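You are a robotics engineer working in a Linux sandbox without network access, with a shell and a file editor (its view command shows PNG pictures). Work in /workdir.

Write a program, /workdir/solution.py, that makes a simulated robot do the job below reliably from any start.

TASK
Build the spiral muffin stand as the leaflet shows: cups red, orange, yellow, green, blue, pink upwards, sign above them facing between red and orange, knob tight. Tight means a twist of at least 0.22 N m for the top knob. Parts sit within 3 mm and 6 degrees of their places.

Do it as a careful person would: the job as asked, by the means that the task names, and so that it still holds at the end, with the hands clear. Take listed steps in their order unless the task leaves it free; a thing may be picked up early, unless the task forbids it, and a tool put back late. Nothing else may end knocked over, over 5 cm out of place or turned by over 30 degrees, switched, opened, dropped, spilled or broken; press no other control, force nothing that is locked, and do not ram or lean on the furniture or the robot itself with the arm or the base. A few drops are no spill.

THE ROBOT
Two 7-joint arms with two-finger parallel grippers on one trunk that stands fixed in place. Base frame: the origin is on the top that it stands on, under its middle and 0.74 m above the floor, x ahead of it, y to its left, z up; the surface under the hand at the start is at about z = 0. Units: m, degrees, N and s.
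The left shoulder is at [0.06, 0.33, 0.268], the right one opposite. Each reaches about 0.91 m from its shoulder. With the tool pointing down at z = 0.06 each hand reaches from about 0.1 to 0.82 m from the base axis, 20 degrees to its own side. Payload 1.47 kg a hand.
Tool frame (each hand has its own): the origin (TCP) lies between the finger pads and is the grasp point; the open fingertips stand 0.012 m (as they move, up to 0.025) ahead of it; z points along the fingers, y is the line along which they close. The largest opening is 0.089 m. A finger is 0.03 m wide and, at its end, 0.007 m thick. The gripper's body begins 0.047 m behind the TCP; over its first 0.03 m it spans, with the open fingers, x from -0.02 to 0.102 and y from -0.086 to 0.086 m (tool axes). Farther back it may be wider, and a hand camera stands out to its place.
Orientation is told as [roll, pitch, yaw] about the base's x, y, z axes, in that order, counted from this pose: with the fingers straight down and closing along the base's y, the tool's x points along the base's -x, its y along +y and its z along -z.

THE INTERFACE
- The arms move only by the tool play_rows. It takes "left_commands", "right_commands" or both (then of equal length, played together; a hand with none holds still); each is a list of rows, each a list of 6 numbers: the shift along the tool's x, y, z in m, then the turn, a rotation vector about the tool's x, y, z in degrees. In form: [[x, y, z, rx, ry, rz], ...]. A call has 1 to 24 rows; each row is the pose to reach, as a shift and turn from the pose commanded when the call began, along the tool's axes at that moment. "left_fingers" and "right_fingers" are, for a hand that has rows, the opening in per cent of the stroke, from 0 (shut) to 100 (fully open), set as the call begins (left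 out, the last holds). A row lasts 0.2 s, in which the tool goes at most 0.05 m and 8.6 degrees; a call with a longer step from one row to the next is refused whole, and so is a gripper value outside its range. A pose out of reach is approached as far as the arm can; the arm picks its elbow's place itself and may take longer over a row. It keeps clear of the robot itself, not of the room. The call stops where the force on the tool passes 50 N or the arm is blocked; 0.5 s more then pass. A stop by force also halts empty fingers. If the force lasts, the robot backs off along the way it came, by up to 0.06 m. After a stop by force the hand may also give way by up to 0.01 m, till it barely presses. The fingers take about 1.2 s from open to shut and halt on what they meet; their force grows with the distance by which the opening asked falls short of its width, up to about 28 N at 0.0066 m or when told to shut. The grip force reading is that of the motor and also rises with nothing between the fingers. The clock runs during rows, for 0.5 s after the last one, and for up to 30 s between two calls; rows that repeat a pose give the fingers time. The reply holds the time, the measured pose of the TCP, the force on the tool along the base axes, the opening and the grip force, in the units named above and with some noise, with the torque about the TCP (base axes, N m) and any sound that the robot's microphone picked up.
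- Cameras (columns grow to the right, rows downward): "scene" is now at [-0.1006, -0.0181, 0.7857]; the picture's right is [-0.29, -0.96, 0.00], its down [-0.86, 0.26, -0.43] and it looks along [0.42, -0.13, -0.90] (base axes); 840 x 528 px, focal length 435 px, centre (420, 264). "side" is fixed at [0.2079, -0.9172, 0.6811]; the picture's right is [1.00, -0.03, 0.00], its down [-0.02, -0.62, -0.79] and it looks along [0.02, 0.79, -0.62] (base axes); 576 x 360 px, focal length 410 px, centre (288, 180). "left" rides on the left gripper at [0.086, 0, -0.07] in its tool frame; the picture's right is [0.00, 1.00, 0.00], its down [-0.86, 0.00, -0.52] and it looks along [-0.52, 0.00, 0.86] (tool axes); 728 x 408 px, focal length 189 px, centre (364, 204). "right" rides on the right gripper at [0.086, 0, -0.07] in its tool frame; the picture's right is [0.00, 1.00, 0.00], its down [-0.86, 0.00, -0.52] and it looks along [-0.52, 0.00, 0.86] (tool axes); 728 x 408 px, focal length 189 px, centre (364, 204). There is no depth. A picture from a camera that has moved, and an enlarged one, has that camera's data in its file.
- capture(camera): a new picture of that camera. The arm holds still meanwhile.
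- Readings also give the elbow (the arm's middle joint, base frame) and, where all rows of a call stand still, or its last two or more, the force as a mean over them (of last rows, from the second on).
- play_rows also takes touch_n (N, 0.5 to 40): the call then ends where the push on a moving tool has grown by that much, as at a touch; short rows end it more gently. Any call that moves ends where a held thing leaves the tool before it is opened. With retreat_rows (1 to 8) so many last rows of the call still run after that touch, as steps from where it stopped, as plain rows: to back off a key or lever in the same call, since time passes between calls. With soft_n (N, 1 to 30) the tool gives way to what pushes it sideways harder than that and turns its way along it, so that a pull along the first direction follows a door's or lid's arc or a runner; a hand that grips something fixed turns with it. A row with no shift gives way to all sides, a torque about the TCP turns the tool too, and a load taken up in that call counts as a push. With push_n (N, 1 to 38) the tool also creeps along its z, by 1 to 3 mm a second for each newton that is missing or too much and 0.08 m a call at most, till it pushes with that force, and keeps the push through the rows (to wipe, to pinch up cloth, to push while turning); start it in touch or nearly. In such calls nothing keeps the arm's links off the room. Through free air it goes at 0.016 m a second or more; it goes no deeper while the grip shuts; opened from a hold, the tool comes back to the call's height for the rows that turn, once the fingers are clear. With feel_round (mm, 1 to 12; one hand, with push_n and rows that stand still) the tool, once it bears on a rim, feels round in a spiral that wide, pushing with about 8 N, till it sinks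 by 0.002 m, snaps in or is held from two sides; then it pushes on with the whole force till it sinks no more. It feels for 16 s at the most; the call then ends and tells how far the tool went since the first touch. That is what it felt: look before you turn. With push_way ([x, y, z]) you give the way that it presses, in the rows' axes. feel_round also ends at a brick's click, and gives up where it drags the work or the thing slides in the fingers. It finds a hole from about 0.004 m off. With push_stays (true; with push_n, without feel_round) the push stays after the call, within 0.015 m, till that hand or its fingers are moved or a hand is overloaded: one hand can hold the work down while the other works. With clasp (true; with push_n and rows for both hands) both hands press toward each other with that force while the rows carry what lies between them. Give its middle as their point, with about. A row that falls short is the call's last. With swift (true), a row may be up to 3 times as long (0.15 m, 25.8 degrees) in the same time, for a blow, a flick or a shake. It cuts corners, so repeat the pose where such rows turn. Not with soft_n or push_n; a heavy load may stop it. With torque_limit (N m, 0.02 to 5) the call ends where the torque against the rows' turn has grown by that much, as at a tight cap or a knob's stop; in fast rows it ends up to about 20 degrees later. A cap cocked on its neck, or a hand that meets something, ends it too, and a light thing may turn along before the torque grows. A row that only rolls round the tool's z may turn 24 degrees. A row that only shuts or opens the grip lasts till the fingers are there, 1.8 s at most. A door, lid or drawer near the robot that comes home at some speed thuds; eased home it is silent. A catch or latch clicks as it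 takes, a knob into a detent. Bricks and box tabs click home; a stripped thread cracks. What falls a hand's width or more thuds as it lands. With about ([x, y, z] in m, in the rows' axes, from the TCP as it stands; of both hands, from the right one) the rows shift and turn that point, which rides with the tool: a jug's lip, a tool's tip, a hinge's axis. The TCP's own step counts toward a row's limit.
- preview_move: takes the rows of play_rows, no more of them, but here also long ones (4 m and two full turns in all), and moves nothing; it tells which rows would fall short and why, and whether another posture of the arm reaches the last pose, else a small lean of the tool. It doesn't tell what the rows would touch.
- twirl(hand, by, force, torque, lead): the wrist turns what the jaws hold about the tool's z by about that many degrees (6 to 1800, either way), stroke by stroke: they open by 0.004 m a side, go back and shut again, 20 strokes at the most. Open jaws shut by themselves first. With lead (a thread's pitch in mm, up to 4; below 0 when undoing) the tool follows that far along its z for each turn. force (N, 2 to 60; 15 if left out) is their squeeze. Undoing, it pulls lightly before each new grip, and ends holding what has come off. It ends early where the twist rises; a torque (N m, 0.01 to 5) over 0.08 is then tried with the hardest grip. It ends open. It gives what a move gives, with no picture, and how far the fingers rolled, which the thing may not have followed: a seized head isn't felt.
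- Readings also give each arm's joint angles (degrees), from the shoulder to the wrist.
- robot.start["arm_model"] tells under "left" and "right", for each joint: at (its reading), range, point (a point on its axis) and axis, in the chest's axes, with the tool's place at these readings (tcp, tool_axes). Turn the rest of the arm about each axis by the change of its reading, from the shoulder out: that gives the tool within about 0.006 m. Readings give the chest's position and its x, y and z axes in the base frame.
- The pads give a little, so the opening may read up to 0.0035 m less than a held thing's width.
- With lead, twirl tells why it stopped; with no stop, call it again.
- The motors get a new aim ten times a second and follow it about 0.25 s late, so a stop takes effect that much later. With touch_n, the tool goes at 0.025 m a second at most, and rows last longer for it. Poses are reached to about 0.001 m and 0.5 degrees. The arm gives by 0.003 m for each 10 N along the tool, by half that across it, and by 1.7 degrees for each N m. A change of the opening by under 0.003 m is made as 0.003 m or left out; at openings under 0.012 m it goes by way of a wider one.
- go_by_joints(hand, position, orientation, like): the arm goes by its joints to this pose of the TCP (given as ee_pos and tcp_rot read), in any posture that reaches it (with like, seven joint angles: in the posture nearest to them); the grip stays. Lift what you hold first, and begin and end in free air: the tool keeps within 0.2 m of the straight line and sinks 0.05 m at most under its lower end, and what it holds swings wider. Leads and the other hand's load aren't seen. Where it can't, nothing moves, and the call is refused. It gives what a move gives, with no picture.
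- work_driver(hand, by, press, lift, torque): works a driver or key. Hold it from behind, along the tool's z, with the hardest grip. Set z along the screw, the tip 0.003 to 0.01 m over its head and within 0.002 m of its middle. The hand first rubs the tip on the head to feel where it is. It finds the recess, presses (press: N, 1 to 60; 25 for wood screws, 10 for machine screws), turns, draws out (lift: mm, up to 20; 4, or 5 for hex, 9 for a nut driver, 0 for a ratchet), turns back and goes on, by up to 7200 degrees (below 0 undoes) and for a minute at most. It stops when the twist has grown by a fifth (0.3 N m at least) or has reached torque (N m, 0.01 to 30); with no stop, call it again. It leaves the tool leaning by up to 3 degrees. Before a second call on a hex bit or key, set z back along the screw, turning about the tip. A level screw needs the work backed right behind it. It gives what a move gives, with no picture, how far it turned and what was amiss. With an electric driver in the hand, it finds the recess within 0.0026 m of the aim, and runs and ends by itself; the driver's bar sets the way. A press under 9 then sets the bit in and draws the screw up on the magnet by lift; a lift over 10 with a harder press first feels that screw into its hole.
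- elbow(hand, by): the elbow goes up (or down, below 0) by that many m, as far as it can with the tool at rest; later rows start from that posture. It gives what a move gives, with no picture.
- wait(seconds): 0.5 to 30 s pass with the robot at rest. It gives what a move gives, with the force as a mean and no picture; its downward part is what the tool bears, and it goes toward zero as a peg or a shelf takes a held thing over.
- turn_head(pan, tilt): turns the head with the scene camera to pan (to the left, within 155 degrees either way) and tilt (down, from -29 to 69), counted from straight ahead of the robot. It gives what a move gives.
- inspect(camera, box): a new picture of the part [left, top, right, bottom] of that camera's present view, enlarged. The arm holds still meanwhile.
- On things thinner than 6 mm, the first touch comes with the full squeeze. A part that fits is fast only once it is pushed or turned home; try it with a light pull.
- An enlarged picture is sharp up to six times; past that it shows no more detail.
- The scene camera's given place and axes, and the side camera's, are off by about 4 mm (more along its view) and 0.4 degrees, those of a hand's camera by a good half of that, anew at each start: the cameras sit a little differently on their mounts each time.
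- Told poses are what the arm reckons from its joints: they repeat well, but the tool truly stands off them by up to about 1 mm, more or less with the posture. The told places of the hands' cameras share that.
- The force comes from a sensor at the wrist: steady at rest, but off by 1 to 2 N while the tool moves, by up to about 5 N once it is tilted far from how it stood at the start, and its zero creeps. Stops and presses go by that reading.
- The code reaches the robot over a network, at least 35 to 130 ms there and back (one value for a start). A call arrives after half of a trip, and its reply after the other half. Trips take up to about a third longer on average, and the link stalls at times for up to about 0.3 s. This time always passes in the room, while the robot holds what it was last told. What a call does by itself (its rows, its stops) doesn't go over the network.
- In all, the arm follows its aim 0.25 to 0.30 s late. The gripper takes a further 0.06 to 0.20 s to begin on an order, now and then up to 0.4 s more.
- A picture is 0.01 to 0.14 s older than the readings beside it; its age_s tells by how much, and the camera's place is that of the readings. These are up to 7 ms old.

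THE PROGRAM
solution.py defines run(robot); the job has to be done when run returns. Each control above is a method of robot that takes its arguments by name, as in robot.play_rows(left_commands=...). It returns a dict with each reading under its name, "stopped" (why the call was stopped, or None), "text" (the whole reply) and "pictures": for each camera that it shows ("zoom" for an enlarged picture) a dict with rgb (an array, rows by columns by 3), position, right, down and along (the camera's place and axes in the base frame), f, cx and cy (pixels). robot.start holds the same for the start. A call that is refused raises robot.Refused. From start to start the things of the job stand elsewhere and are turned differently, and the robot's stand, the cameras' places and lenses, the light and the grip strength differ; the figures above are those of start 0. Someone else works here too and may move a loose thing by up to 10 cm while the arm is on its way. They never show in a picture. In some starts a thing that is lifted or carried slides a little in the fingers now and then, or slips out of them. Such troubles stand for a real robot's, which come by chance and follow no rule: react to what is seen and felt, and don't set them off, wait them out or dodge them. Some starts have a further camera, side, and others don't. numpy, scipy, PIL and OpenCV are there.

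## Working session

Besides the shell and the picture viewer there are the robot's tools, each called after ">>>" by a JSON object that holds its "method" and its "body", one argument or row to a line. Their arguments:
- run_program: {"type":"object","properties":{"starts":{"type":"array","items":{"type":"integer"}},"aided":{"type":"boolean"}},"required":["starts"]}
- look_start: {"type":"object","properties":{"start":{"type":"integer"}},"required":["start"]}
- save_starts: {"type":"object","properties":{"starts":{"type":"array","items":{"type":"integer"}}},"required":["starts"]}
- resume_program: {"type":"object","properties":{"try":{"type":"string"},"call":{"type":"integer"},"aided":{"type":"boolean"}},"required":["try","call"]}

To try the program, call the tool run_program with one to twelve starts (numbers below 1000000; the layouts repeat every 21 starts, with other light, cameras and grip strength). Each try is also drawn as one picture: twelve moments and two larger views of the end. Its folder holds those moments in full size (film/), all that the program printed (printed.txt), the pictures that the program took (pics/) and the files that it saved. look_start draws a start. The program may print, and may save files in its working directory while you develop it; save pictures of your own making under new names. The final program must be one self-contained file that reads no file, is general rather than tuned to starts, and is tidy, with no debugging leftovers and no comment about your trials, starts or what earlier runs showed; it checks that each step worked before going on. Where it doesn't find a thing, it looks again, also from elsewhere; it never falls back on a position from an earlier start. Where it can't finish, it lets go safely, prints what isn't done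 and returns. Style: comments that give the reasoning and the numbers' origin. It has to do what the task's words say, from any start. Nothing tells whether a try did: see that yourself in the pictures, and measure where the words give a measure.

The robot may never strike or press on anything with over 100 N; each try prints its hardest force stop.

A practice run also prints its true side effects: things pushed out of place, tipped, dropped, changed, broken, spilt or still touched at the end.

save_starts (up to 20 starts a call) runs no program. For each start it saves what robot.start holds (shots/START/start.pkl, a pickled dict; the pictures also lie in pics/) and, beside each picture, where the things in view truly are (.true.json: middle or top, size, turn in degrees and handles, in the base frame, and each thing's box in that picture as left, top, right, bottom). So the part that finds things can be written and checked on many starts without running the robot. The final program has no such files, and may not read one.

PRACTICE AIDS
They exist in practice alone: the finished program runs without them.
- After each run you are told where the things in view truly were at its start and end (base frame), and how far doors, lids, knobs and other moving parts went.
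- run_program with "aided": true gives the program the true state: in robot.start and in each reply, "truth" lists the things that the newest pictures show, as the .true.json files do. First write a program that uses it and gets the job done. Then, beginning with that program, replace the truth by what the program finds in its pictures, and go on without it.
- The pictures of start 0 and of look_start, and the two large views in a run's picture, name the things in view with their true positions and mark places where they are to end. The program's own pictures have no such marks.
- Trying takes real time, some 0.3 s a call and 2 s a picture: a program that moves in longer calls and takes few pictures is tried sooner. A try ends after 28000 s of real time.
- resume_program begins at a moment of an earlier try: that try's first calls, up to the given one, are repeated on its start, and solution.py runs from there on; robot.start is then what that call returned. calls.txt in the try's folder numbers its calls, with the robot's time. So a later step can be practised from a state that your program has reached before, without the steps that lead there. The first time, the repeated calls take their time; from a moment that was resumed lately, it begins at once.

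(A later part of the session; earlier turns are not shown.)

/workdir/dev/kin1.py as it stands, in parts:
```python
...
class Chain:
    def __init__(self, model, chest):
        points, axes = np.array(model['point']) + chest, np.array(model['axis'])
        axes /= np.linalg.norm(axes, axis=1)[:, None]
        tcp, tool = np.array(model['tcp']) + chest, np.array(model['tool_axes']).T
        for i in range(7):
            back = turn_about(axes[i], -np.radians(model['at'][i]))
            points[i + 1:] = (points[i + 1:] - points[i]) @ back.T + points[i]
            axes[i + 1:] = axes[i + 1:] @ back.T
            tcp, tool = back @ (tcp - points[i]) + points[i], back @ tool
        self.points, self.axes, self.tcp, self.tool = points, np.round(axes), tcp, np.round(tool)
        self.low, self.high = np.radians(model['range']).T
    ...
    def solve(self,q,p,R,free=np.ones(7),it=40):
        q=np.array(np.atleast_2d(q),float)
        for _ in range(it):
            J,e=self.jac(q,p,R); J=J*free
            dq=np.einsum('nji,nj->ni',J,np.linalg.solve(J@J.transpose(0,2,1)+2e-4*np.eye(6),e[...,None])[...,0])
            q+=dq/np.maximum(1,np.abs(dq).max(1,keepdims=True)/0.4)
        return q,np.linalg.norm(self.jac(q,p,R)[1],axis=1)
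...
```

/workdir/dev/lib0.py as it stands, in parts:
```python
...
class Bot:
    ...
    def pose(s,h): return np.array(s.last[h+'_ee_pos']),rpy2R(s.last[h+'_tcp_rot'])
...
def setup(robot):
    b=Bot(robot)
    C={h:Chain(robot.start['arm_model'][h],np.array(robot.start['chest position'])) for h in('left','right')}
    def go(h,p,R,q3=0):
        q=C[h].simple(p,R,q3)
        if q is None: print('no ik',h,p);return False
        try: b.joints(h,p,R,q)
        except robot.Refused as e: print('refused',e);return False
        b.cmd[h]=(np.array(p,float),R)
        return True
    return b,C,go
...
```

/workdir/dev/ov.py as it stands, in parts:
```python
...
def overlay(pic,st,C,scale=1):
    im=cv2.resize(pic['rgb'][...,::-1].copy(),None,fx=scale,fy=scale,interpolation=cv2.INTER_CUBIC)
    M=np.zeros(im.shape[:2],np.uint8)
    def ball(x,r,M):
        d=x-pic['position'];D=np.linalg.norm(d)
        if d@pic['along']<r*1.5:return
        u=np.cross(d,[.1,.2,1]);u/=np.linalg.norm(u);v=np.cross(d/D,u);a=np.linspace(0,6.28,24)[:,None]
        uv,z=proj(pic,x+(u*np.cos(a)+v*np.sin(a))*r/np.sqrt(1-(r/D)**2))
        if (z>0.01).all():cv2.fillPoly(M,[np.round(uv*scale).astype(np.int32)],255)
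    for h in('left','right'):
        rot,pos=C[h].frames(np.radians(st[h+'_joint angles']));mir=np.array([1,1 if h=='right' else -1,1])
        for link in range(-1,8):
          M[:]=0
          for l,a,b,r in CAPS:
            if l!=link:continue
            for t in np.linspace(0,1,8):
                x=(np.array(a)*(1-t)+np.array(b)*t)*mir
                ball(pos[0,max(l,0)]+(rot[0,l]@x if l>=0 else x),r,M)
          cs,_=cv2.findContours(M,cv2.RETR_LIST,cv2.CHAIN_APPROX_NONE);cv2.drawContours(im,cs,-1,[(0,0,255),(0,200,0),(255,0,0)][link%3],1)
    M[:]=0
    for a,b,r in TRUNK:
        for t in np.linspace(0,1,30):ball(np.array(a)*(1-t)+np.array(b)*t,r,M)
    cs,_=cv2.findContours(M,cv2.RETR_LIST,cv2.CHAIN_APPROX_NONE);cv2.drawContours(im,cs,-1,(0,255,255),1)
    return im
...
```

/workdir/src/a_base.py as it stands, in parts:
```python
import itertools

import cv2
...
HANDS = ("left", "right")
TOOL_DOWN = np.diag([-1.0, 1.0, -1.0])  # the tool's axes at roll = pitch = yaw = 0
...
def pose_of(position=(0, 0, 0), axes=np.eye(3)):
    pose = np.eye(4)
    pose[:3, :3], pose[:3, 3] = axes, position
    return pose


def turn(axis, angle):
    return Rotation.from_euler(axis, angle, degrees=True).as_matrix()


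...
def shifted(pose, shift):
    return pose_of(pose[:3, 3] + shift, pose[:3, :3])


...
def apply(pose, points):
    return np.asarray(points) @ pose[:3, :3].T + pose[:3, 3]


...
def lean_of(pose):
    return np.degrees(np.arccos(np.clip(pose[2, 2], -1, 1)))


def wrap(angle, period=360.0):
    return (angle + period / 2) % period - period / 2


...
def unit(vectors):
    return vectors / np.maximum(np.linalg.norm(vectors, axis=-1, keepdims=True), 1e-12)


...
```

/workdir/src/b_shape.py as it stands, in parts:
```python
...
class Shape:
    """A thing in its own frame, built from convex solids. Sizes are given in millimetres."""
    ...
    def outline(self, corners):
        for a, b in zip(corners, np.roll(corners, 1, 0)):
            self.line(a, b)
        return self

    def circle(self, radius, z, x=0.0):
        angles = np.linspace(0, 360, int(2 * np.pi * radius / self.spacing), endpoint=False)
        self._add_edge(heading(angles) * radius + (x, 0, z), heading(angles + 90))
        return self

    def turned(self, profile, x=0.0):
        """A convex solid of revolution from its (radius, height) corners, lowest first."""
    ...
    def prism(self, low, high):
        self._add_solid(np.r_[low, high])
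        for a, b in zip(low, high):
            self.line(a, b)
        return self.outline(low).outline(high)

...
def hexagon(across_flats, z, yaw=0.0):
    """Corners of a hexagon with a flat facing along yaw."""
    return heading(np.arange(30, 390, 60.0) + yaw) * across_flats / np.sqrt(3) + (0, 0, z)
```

View /tmp/a.png

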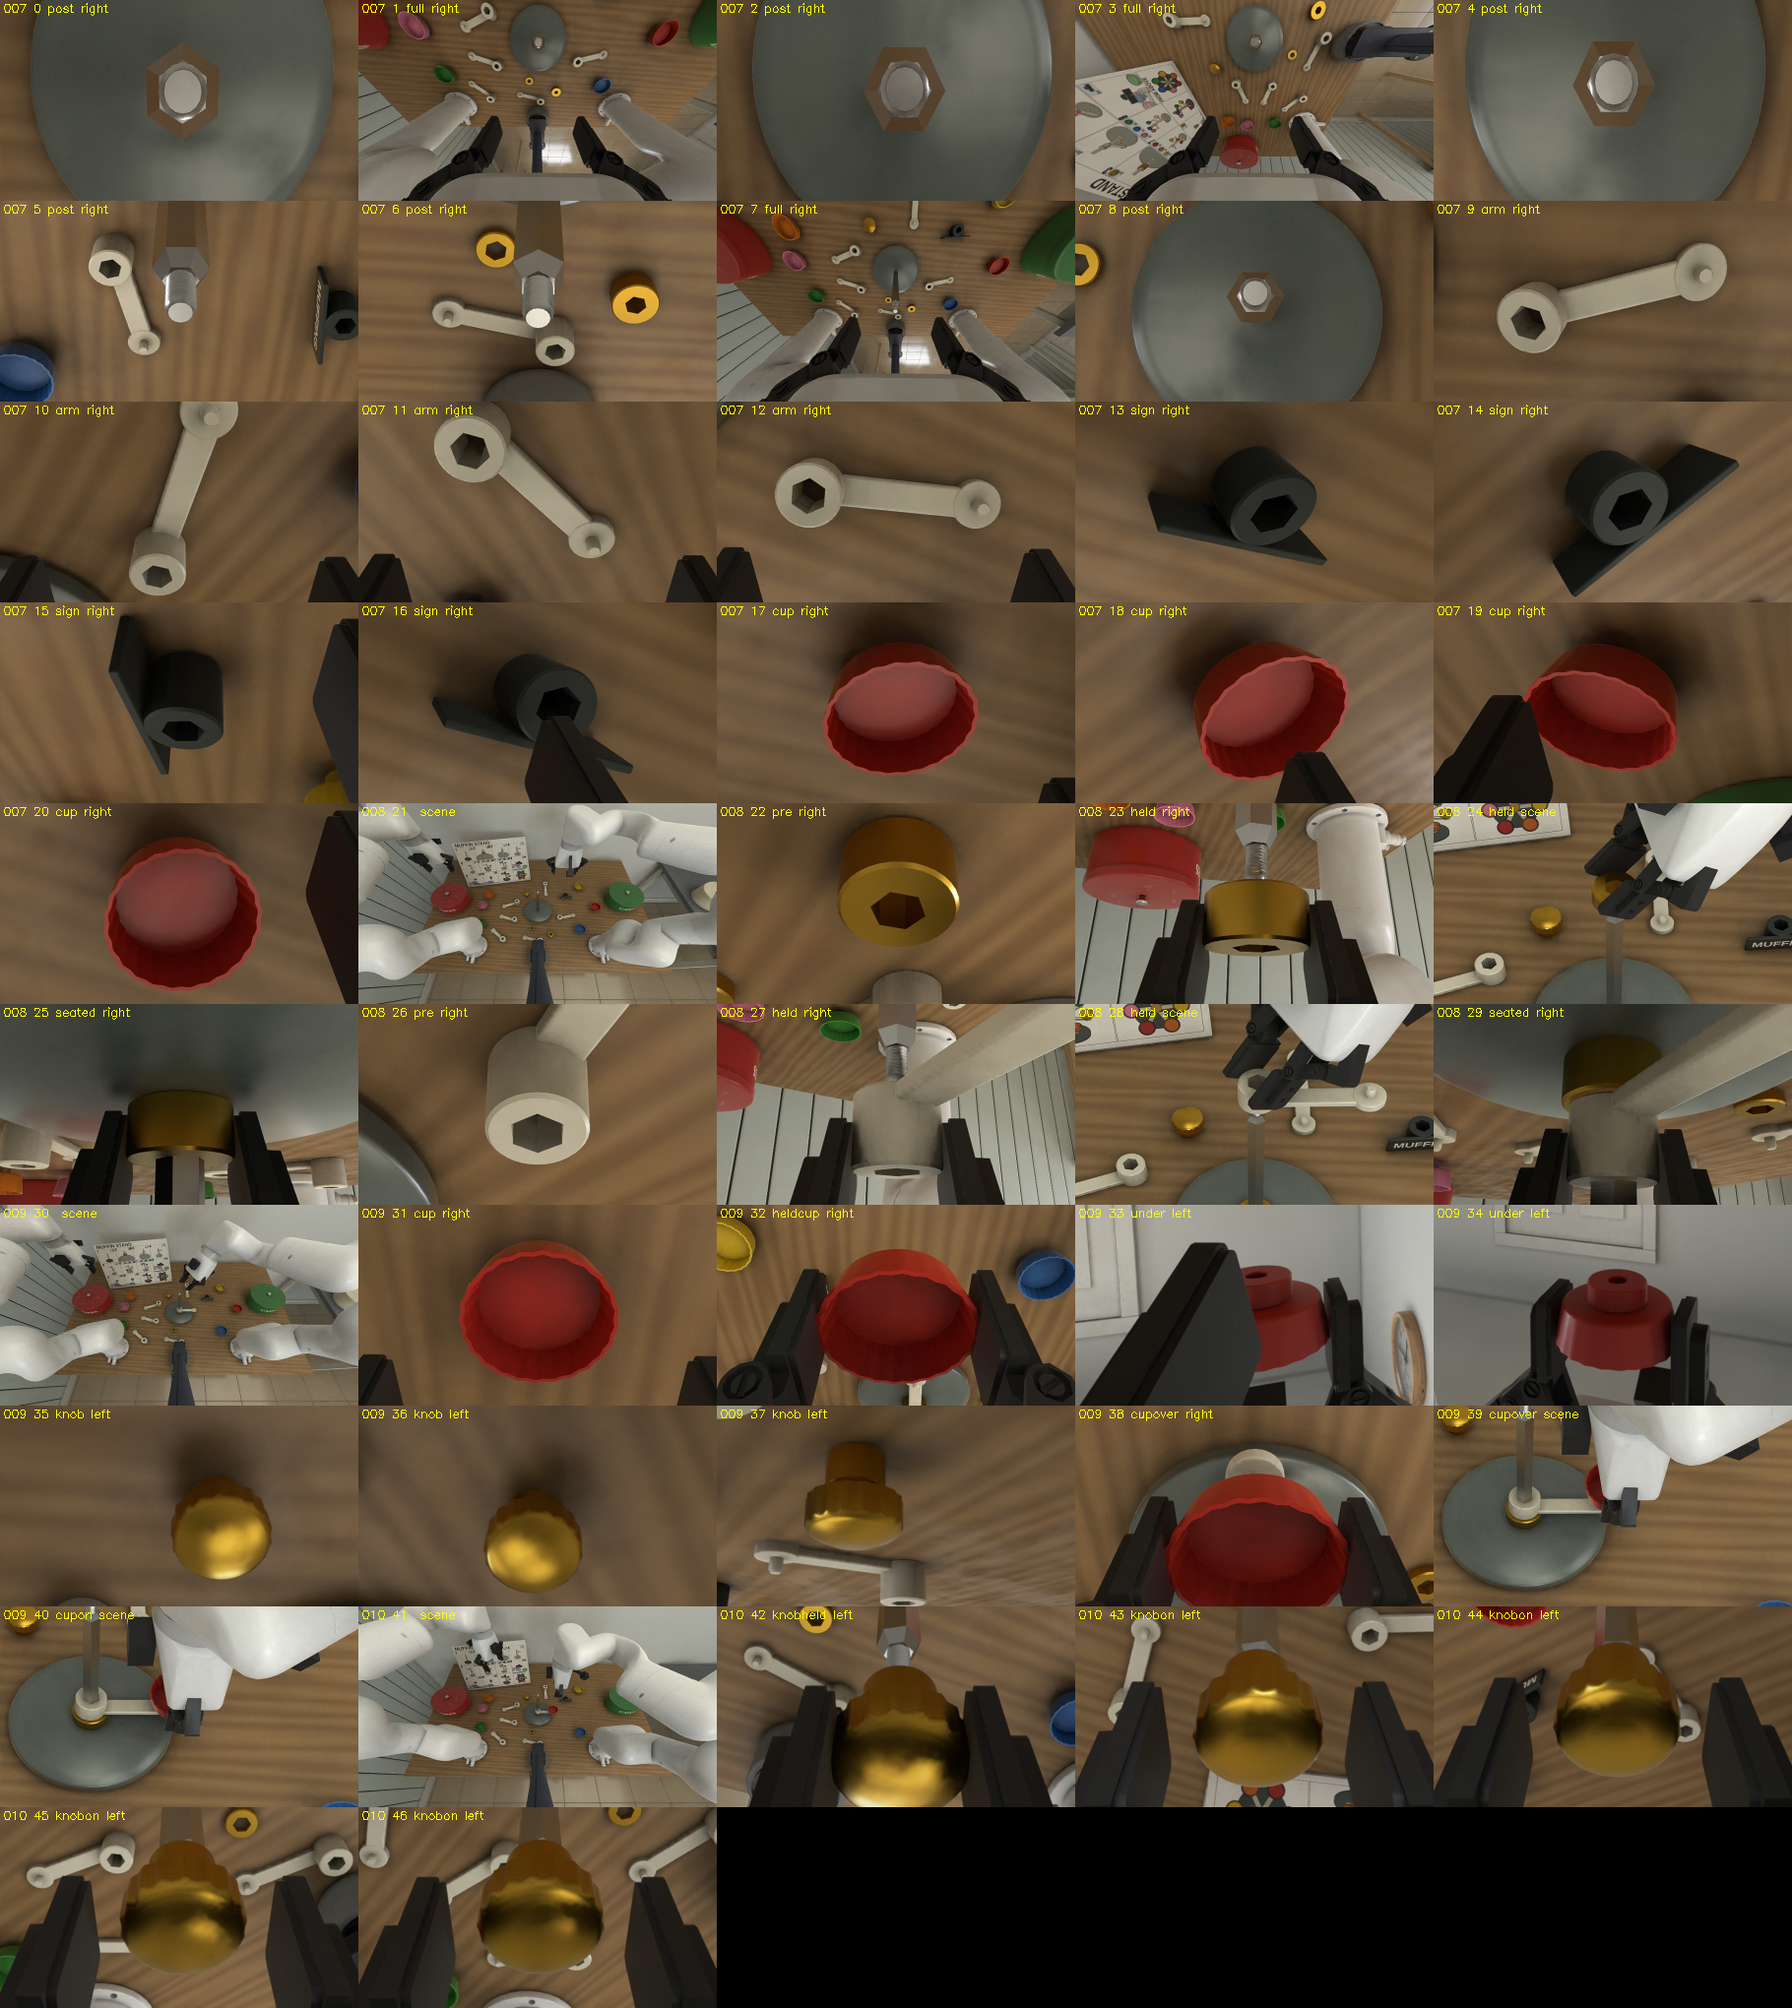

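```bash
cd /workdir; cat > src/c_parts.py <<'E'


# ---------------------------------------------------------------------------------------------
# The kit. Sizes were measured in enlarged pictures of the parts and between the fingers. A
# part's frame lies in the middle of its underside, with x along an arm or out of the sign's face.
# ---------------------------------------------------------------------------------------------
POST_FLATS, HOLE_FLATS = 14.0, 14.4  # mm across the flats: 0.2 mm and 3 degrees of play
POST_SHOULDER, POST_TIP = 0.223, 0.243  # where the full hexagon ends, and the stud on top of it
FOOT_TOP = 0.022
PEG_OUT, PEG_SEAT = 0.085, 0.0065  # a cup's place on its arm
COLOURS = ("red", "orange", "yellow", "green", "blue", "pink")


@dataclass(eq=False)
class Kind:
    shape: Shape
    bulk: list  # upright cylinders that enclose it: x, y, radius, height in mm
    height: float  # of the piece that the fingers hold
    width: float = 0.0  # between the fingers
    floor: float = 0.002  # the fingers stay this far over its underside
    period: float = 0.0  # the turn after which it looks the same; 0 if it is round
    middle: float = 0.0  # x of the middle between the fingers


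def ring_shape(radius, height, chamfer, hole_yaw=0.0):
    profile = [(radius, chamfer), (radius, height - chamfer), (radius - chamfer, height)]
    return Shape().turned(profile).outline(hexagon(HOLE_FLATS, height, hole_yaw))


def post_shape():
    shape = Shape().prism(hexagon(POST_FLATS, 22), hexagon(POST_FLATS, 223))
    shape.prism(hexagon(POST_FLATS, 223), hexagon(8.8, 229.3))
    return shape.turned([(4, 229.3), (4, 240), (3, 243)])


POST = Kind(post_shape(), [(0, 0, 8.1, 243)], POST_TIP, period=60)
FOOT = Kind(Shape(6).turned([(82, 0), (82, 11)]),
            [(0, 0, 82, 13), (0, 0, 65, 18), (0, 0, 40, 22)], FOOT_TOP)
THICK = Kind(ring_shape(18, 18, 0.9), [(0, 0, 18, 18)], 0.018, 0.036, period=60)
THIN = Kind(ring_shape(15, 8, 0.6), [(0, 0, 15, 8)], 0.008, 0.030, period=60)
ARM = Kind(ring_shape(15, 26, 0.6).box((12, 75), (-8, 8), (0, 5.8))
           .turned([(13, 0), (13, 7)], 85).turned([(3.8, 7), (2.9, 16)], 85),
           [(0, 0, 15, 26), (85, 0, 13, 7), (85, 0, 4, 16)] + [(x, 0, 9, 6) for x in range(20, 75, 12)],
           0.026, 0.030, floor=0.009, period=360)  # held above its bar, so from any side
SIGN = Kind(ring_shape(15, 26, 0.6, 30).box((14.5, 17.5), (-38, 38), (0, 26)),
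            [(0, 0, 15, 26)] + [(16, y, 5, 26) for y in range(-36, 37, 12)],
            0.026, 0.0325, floor=0.009, period=360, middle=0.00125)
CUP = Kind(Shape().turned([(13, 0), (13, 10)]).turned([(25.5, 10.5), (28.7, 28)]).circle(27.3, 28),
           [(0, 0, 29, 28)], 0.028, 0.0575, floor=0.010)
KNOB = Kind(Shape().turned([(11, 0), (11, 16.5)]).turned([(17, 16.5), (17, 27.5), (12, 31.5)]),
            [(0, 0, 17, 32)], 0.0275, 0.034, floor=0.014)
KIT = {"foot": FOOT, "thick collar": THICK, "arm": ARM, "sign": SIGN, "thin collar": THIN,
       "knob": KNOB, **{colour + " cup": CUP for colour in COLOURS}}


@dataclass(eq=False)
class Part:
    name: str
    kind: Kind
    pose: np.ndarray

    def solids(self):
        """Its bulk as the planner's solids (see gap_to)."""
        bulk = np.array(self.kind.bulk) / 1000
        middles = apply(self.pose, bulk * (1, 1, 0, 0.5) @ np.eye(4)[:, [0, 1, 3]])
        sine = np.sin(np.radians(lean_of(self.pose)))
        radius, half = bulk[:, 2], bulk[:, 3] / 2
        return np.c_[middles, radius + half * sine, half + radius * sine, 0 * half]


# ---------------------------------------------------------------------------------------------
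# The gripper, in its tool frame, from the robot's data and from side views.
# ---------------------------------------------------------------------------------------------
STROKE = 0.0887
PAD_HALF = 0.016


def tip_ahead(opening):
    """How far the fingertips stand ahead of the TCP: they swing on 55 mm links as they shut."""
    return np.sqrt(0.055 ** 2 - (0.0355 - (STROKE - opening) / 2) ** 2) - 0.030


@functools.cache
def hand_boxes(opening):
    """The hand as boxes (x, y and z ranges in mm): body, block, camera, strut, plug, fingers."""
    boxes = [((-20, 29), (-50, 50), (-80, -48)), ((-37, 37), (-50, 50), (-152, -80)),
             ((-56, -32), (-16, 16), (-120, -83)), ((72, 108), (-13, 13), (-100, -66)),
             ((37, 80), (-8, 8), (-130, -95)), ((-15, 15), (-55, 55), (-175, -152))]
    pad, tip = 500 * opening, 1000 * tip_ahead(opening)
    for thick, back, front in ((7, 9, 0), (14, 36, 9), (34, 60, 36), (44, 110, 60)):
        for side in (-1, 1):
            boxes.append(((-16, 16), sorted((side * pad, side * (pad + thick))), (tip - back, tip - front)))
    return boxes


@functools.cache
def hand_skin(opening):
    """Points on the hand's surface, closer together than the post is thick."""
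    points = []
    for box in hand_boxes(opening):
        steps = [np.linspace(low, high, int(np.ceil((high - low) / 14)) + 1) for low, high in box]
        grid = np.array(list(itertools.product(*steps)))
        points.append(grid[(grid[:, :, None] == np.array(box)).any((1, 2))])
    return np.concatenate(points) / 1000


def grasp_of(kind, azimuth, tilt):
    """The tool's pose in a part's frame. The fingers lean by tilt towards azimuth, with the
    camera behind them. The part's top meets the pads' middle line, as deep as its floor allows."""
    axes = turn("z", azimuth) @ turn("y", -tilt) @ TOOL_DOWN
    tilt = np.radians(tilt)
    depth = (kind.height - kind.floor - PAD_HALF * abs(np.sin(tilt))) / np.cos(tilt)
    return pose_of((kind.middle, 0, kind.height) - axes[:, 2] * (tip_ahead(kind.width) - depth), axes)
E
cat > src/d_arm.py <<'E'


# ---------------------------------------------------------------------------------------------
# The arms: where their links are, and which joint angles reach a pose.
# ---------------------------------------------------------------------------------------------
# Capsules round the right arm's links as pictures show them: the joint that carries it (from 0),
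# its two ends from that joint with the arm upright, and its radius, in mm. The left is mirrored.
CAPSULES = [
    (0, (0, 0, -250), (0, 0, 0), 47), (0, (0, 0, 0), (0, 100, 0), 48),
    (1, (0, 100, 0), (0, 100, 110), 45), (1, (0, 100, 110), (0, 0, 110), 47), (1, (0, 0, 110), (0, 0, 200), 47),
    (2, (0, 0, -90), (52, 0, 0), 48), (2, (52, 0, 0), (52, -90, 0), 44),
    (3, (0, -90, 0), (-78, -90, 80), 40), (3, (-78, -90, 80), (-78, 0, 80), 44), (3, (-78, 0, 80), (-78, 0, 180), 44),
    (4, (0, 0, -160), (0, 0, -130), 42), (4, (0, 0, -130), (0, -70, -60), 35),
    (4, (0, -70, -60), (0, -70, 0), 36), (4, (0, -70, 0), (0, 0, 0), 40),
    (5, (0, 0, 0), (-76, 0, 0), 42), (5, (-76, 0, -10), (-76, 0, 0), 40)]


def balls_along(a, b, radius):
    """A capsule as balls, three quarters of their radius apart (metres from millimetres)."""
    count = int(np.ceil(np.linalg.norm(np.subtract(b, a)) / (0.75 * radius))) + 1
    return np.c_[np.linspace(a, b, count), np.full(count, radius)] / 1000


def turns_about(axis, angles):
    """Rotation matrices about one unit axis, for an array of angles."""
    cross = np.cross(np.eye(3), axis)
    angles = np.radians(angles)[..., None, None]
    return np.eye(3) + np.sin(angles) * cross + (1 - np.cos(angles)) * (cross @ cross)


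class Arm:
    def __init__(self, model, chest):
        # Turn the told chain back, joint by joint, to the upright arm at which all readings are 0.
        points, axes = np.array(model["point"]) + chest, unit(np.array(model["axis"]))
        tcp, tool = np.array(model["tcp"]) + chest, np.array(model["tool_axes"]).T
        for i, reading in enumerate(model["at"]):
            back = turns_about(axes[i], -reading)
            points[i + 1:] = (points[i + 1:] - points[i]) @ back.T + points[i]
            axes[i + 1:] = axes[i + 1:] @ back.T
            tcp, tool = back @ (tcp - points[i]) + points[i], back @ tool
        self.shoulder, self.axes, self.tool = points[0], axes.round(), tool.round()
        self.offsets = np.diff(np.r_[points, [tcp]], axis=0) * (1, 0, 1)
        self.low, self.high = np.array(model["range"]).T
        self.hand = self.axes[0, 2]  # +1 for the right arm, -1 for its mirror image
        balls = [balls_along(a, b, radius) * (1, self.hand, 1, 1) for _, a, b, radius in CAPSULES]
        self.links = np.repeat([capsule[0] for capsule in CAPSULES], [len(b) for b in balls])
        self.centres, self.radii = np.concatenate(balls)[:, :3], np.concatenate(balls)[:, 3]

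    def frames(self, joints):
        """For rows of joint angles: the poses of the seven links and of the tool."""
        joints = np.atleast_2d(joints)
        frames = np.tile(np.eye(4), (len(joints), 8, 1, 1))
        axes, place = np.eye(3), self.shoulder
        for i in range(7):
            axes = axes @ turns_about(self.axes[i], joints[:, i])
            frames[:, i, :3, :3], frames[:, i, :3, 3] = axes, place
            place = place + axes @ self.offsets[i]
        frames[:, 7, :3, :3], frames[:, 7, :3, 3] = axes @ self.tool, place
        return frames

    def balls(self, frames):
        own = frames[:, self.links]
        return (own[..., :3, :3] @ self.centres[..., None])[..., 0] + own[..., :3, 3]

    def slack(self, joints):
        """Degrees to the nearest end of a joint's range, a stretched elbow or a straight wrist
        (where the arm loses a direction). The elbow's offsets make it stretched at 23 degrees."""
        ends = np.minimum(joints - self.low, self.high - joints).min(-1)
        return np.minimum(ends, np.minimum(joints[..., 3] - 35, np.abs(joints[..., 5]) + 5))

    def postures(self, tools):
        """Joint angles that reach these tool poses, and the index of the pose for each.

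        The spare joint is taken to be the last one. Its angle fixes the wrist point, whose
        distance from the shoulder fixes the elbow's angle; the arm then swivels about the line
        between them until the forearm is square to the wrist's axis (two ways)."""
        index, last, way = (grid.ravel() for grid in np.meshgrid(
            np.arange(len(tools)), np.arange(-165, 166, 5.0), (-1, 1), indexing="ij"))
        flange = tools[index, :3, :3] @ self.tool.T
        wrist = flange @ turns_about(self.axes[6], -last)
        line = tools[index, :3, 3] - flange @ self.offsets[6] - wrist @ self.offsets[5] - self.shoulder
        upper, fore = self.offsets[:3].sum(0), self.offsets[3:5].sum(0)
        cosine = ((line ** 2).sum(1) - upper @ upper - fore @ fore) / (2 * np.hypot(*upper[::2]) * np.hypot(*fore[::2]))
        elbow = np.degrees(np.arccos(cosine.clip(-1, 1)) + np.arctan2(*upper[::2]) - np.arctan2(*fore[::2]))
        bend = turns_about(self.axes[3], elbow)
        own = unit(upper + bend @ fore)
        own = np.stack([own, np.broadcast_to(self.axes[3], own.shape), np.cross(own, self.axes[3])], 2)
        forearm = (bend[:, None, :, 2] @ own)[:, 0]
        line, hinge = unit(line), wrist[:, :, 1]
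        along = (line * hinge).sum(1)
        swivel = -forearm[:, 0] * along / (forearm[:, 2] * np.sqrt(1 - along ** 2) + 1e-12)
        first = unit(hinge - along[:, None] * line)
        third = swivel[:, None] * first + (way * np.sqrt((1 - swivel ** 2).clip(0)))[:, None] * np.cross(line, first)
        found = (np.abs(cosine) < 1) & (np.abs(swivel) < 1)
        top = (np.stack([line, np.cross(third, line), third], 2) @ own.transpose(0, 2, 1))[found]
        rest = (top @ bend[found]).transpose(0, 2, 1) @ wrist[found]
        joints = np.degrees(np.c_[
            np.arctan2(top[:, 1, 2], top[:, 0, 2]), np.arccos(top[:, 2, 2].clip(-1, 1)),
            np.arctan2(top[:, 2, 1], -top[:, 2, 0]), np.radians(elbow[found]),
            np.arctan2(-rest[:, 0, 1], rest[:, 1, 1]), np.arctan2(-rest[:, 2, 0], rest[:, 2, 2])])
        joints = np.c_[joints * (self.hand, 1, self.hand, 1, self.hand, 1), last[found]]
        # The upper arm lies the same with the shoulder turned half round and bent the other way.
        joints = np.r_[joints, wrap(joints * (1, -1, 1, 1, 1, 1, 1) + (180, 0, 180, 0, 0, 0, 0))]
        return joints, np.tile(index[found], 2)

    def follow(self, joints, tools):
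        """The joint angles after rows to these nearby poses: the arm takes the least joint motion.
        A pose that is missed by 2 mm or more gives angles out of every range."""
        for _ in range(4):
            frames = self.frames(joints)
            axes = (frames[:, :7, :3, :3] @ self.axes[..., None])[..., 0]
            levers = frames[:, 7:, :3, 3] - frames[:, :7, :3, 3]
            rates = np.concatenate([np.cross(axes, levers), axes], 2)
            twist = Rotation.from_matrix(tools[:, :3, :3] @ frames[:, 7, :3, :3].transpose(0, 2, 1))
            miss = np.c_[tools[:, :3, 3] - frames[:, 7, :3, 3], twist.as_rotvec()]
            step = rates @ np.linalg.solve(rates.transpose(0, 2, 1) @ rates + 1e-5 * np.eye(6), miss[..., None])
            joints = joints + np.degrees(step[..., 0]).clip(-20, 20)
        return np.where(np.abs(miss).max(1, keepdims=True) < 0.002, joints, 360.0)
E
python - <<'E'
import re
s=open('/workdir/src/a_base.py').read()
s=s.replace("import itertools\n","import functools\nimport itertools\nfrom dataclasses import dataclass\n")
open('/workdir/src/a_base.py','w').write(s)
E
cat > dev/t1.py <<'E'
import pickle,time
for f in 'a_base b_shape c_parts d_arm'.split(): exec(open(f'/workdir/src/{f}.py').read())
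st=pickle.load(open('/workdir/shots/1/start.pkl','rb'))
for h in HANDS:
    a=Arm(st['arm_model'][h],np.array(st['chest position']))
    q=np.array(st[h+'_joint angles']);T=a.frames(q)[:,7];print(T[0,:3,3],st[h+'_ee_pos'])
    t=time.time();Q,i=a.postures(np.repeat(T,36,0));print(time.time()-t,len(Q))
    Q,i=a.postures(T);print(np.abs(a.frames(Q)[:,7]-T).max(),len(Q),(a.slack(Q)>8).sum(),len(a.radii));print(Q[a.slack(Q)>8].round(0))
    print(a.follow(q[None],shifted(T[0],(0,0,-.04))[None]))
print(len(hand_skin(0.05)),tip_ahead(.0887),tip_ahead(.03))
E
python dev/t1.py
```

```text
[0.42373056 0.50608732 0.28751893] [0.4237, 0.5062, 0.2881]
0.00640416145324707 7056
5.594584700724381e-05 196 58 69
[[-113.   56.  118.  118.  -47.   95. -165.]
 [-108.   65.  120.  117.  -53.  102. -160.]
 [-101.   74.  123.  116.  -59.  111. -155.]
 [ -93.   85.  129.  114.  -66.  122. -150.]
 [ -82.   96.  137.  113.  -74.  135. -145.]
 [ -60.  110.  158.  112.  -88.  159. -140.]
 [  26.   38.  -84.   91. -142.  -86.  -60.]
 [  24.   33.  -77.   90. -148.  -84.  -55.]
 [  21.   28.  -69.   89. -153.  -81.  -50.]
 [  17.   24.  -60.   88. -159.  -80.  -45.]
 [  10.   21.  -48.   88. -164.  -79.  -40.]
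 [ -64.   22.   53.   88.  163.  -79.  -10.]
 [ -70.   26.   64.   89.  157.  -80.   -5.]
 [ -74.   30.   72.   89.  152.  -82.    0.]
 [ -77.   35.   80.   90.  146.  -84.    5.]
 [  20.  104. -147.  112.   81.  147.   90.]
 [  35.   92. -134.  114.   71.  130.   95.]
 [  45.   81. -126.  115.   64.  118.  100.]
 [  52.   71. -122.  116.   57.  108.  105.]
 [  58.   61. -119.  117.   51.  100.  110.]
 [  64.   53. -118.  118.   45.   93.  115.]
 [  69.   46. -118.  119.   39.   87.  120.]
 [  75.   39. -119.  120.   33.   83.  125.]
 [  82.   32. -122.  120.   28.   80.  130.]
 [  90.   27. -126.  121.   22.   77.  135.]
 [ 100.   22. -134.  121.   16.   75.  140.]
 [ 115.   18. -145.  122.   10.   73.  145.]
 [ 135.   15. -162.  122.    5.   73.  150.]
 [-161.   19.  141.  122.  -12.   74.  165.]
 [  67.  -56.  -62.  118.  -47.   95. -165.]
 [  72.  -65.  -60.  117.  -53.  102. -160.]
 [  79.  -74.  -57.  116.  -59.  111. -155.]
 [  87.  -85.  -51.  114.  -66.  122. -150.]
 [  98.  -96.  -43.  113.  -74.  135. -145.]
 [-154.  -38.   96.   91. -142.  -86.  -60.]
 [-156.  -33.  103.   90. -148.  -84.  -55.]
 [-159.  -28.  111.   89. -153.  -81.  -50.]
 [-163.  -24.  120.   88. -159.  -80.  -45.]
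 [ 116.  -22. -127.   88.  163.  -79.  -10.]
 [ 110.  -26. -116.   89.  157.  -80.   -5.]
 [ 106.  -30. -108.   89.  152.  -82.    0.]
 [ 103.  -35. -100.   90.  146.  -84.    5.]
 [-160. -104.   33.  112.   81.  147.   90.]
 [-145.  -92.   46.  114.   71.  130.   95.]
 [-135.  -81.   54.  115.   64.  118.  100.]
 [-128.  -71.   58.  116.   57.  108.  105.]
 [-122.  -61.   61.  117.   51.  100.  110.]
 [-116.  -53.   62.  118.   45.   93.  115.]
 [-111.  -46.   62.  119.   39.   87.  120.]
 [-105.  -39.   61.  120.   33.   83.  125.]
 [ -98.  -32.   58.  120.   28.   80.  130.]
 [ -90.  -27.   54.  121.   22.   77.  135.]
 [ -80.  -22.   46.  121.   16.   75.  140.]
 [ -65.  -18.   35.  122.   10.   73.  145.]
 [ -45.  -15.   18.  122.    5.   73.  150.]
 [ -21.  -14.   -4.  122.   -1.   72.  155.]
 [   2.  -16.  -24.  122.   -7.   73.  160.]
 [  19.  -19.  -39.  122.  -12.   74.  165.]]
[[-32.15887906 -13.16532774   5.84710196 127.42856822   1.48511161
   65.83991673 152.85448543]]
[0.39036168 0.03325948 0.28622714] [0.3901, 0.0333, 0.2865]
0.004330158233642578 4752
4.3467324940982266e-05 132 36 69
[[ 121.   46. -101.  101.   45.   90. -165.]
 [ 123.   38.  -97.  102.   38.   85. -160.]
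 [ 124.   30.  -93.  103.   30.   81. -155.]
 [ 125.   23.  -90.  104.   24.   78. -150.]
 [ 125.   16.  -86.  104.   17.   75. -145.]
 [ 121.   10.  -78.  104.   10.   74. -140.]
 [ 102.    4.  -56.  104.    4.   73. -135.]
 [  -1.    4.   50.  104.   -3.   73. -130.]
 [ -25.    9.   77.  104.  -10.   74. -125.]
 [ -29.   16.   85.  104.  -16.   75. -120.]
 [ -30.   22.   90.  104.  -23.   77. -115.]
 [ -29.   29.   93.  103.  -30.   80. -110.]
 [ -28.   37.   97.  102.  -37.   84. -105.]
 [ -25.   45.  101.  101.  -44.   89. -100.]
 [  29.  110.  167.  100. -128.  164.  -95.]
 [ -22.   55.  105.  100.  -52.   96.  -95.]
 [  24.  108.  161.   99. -118.  160.  -90.]
 [ -18.   66.  112.   99.  -62.  106.  -90.]
 [  15.  104.  152.   98. -106.  152.  -85.]
 [ -10.   80.  122.   98.  -74.  120.  -85.]
 [ -59.  -46.   79.  101.   45.   90. -165.]
 [ -57.  -38.   83.  102.   38.   85. -160.]
 [ -56.  -30.   87.  103.   30.   81. -155.]
 [ -55.  -23.   90.  104.   24.   78. -150.]
 [ -55.  -16.   94.  104.   17.   75. -145.]
 [ -59.  -10.  102.  104.   10.   74. -140.]
 [ -78.   -4.  124.  104.    4.   73. -135.]
 [ 155.   -9. -103.  104.  -10.   74. -125.]
 [ 151.  -16.  -95.  104.  -16.   75. -120.]
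 [ 150.  -22.  -90.  104.  -23.   77. -115.]
 [ 151.  -29.  -87.  103.  -30.   80. -110.]
 [ 152.  -37.  -83.  102.  -37.   84. -105.]
 [ 155.  -45.  -79.  101.  -44.   89. -100.]
 [ 158.  -55.  -75.  100.  -52.   96.  -95.]
 [ 162.  -66.  -68.   99.  -62.  106.  -90.]
 [-165. -104.  -28.   98. -106.  152.  -85.]]
[[  43.11333542    3.39232881    4.70289752  109.90362054   -0.29694248
    66.7075656  -132.02859966]]
972 0.01200892762258994 0.024655077531735327
```

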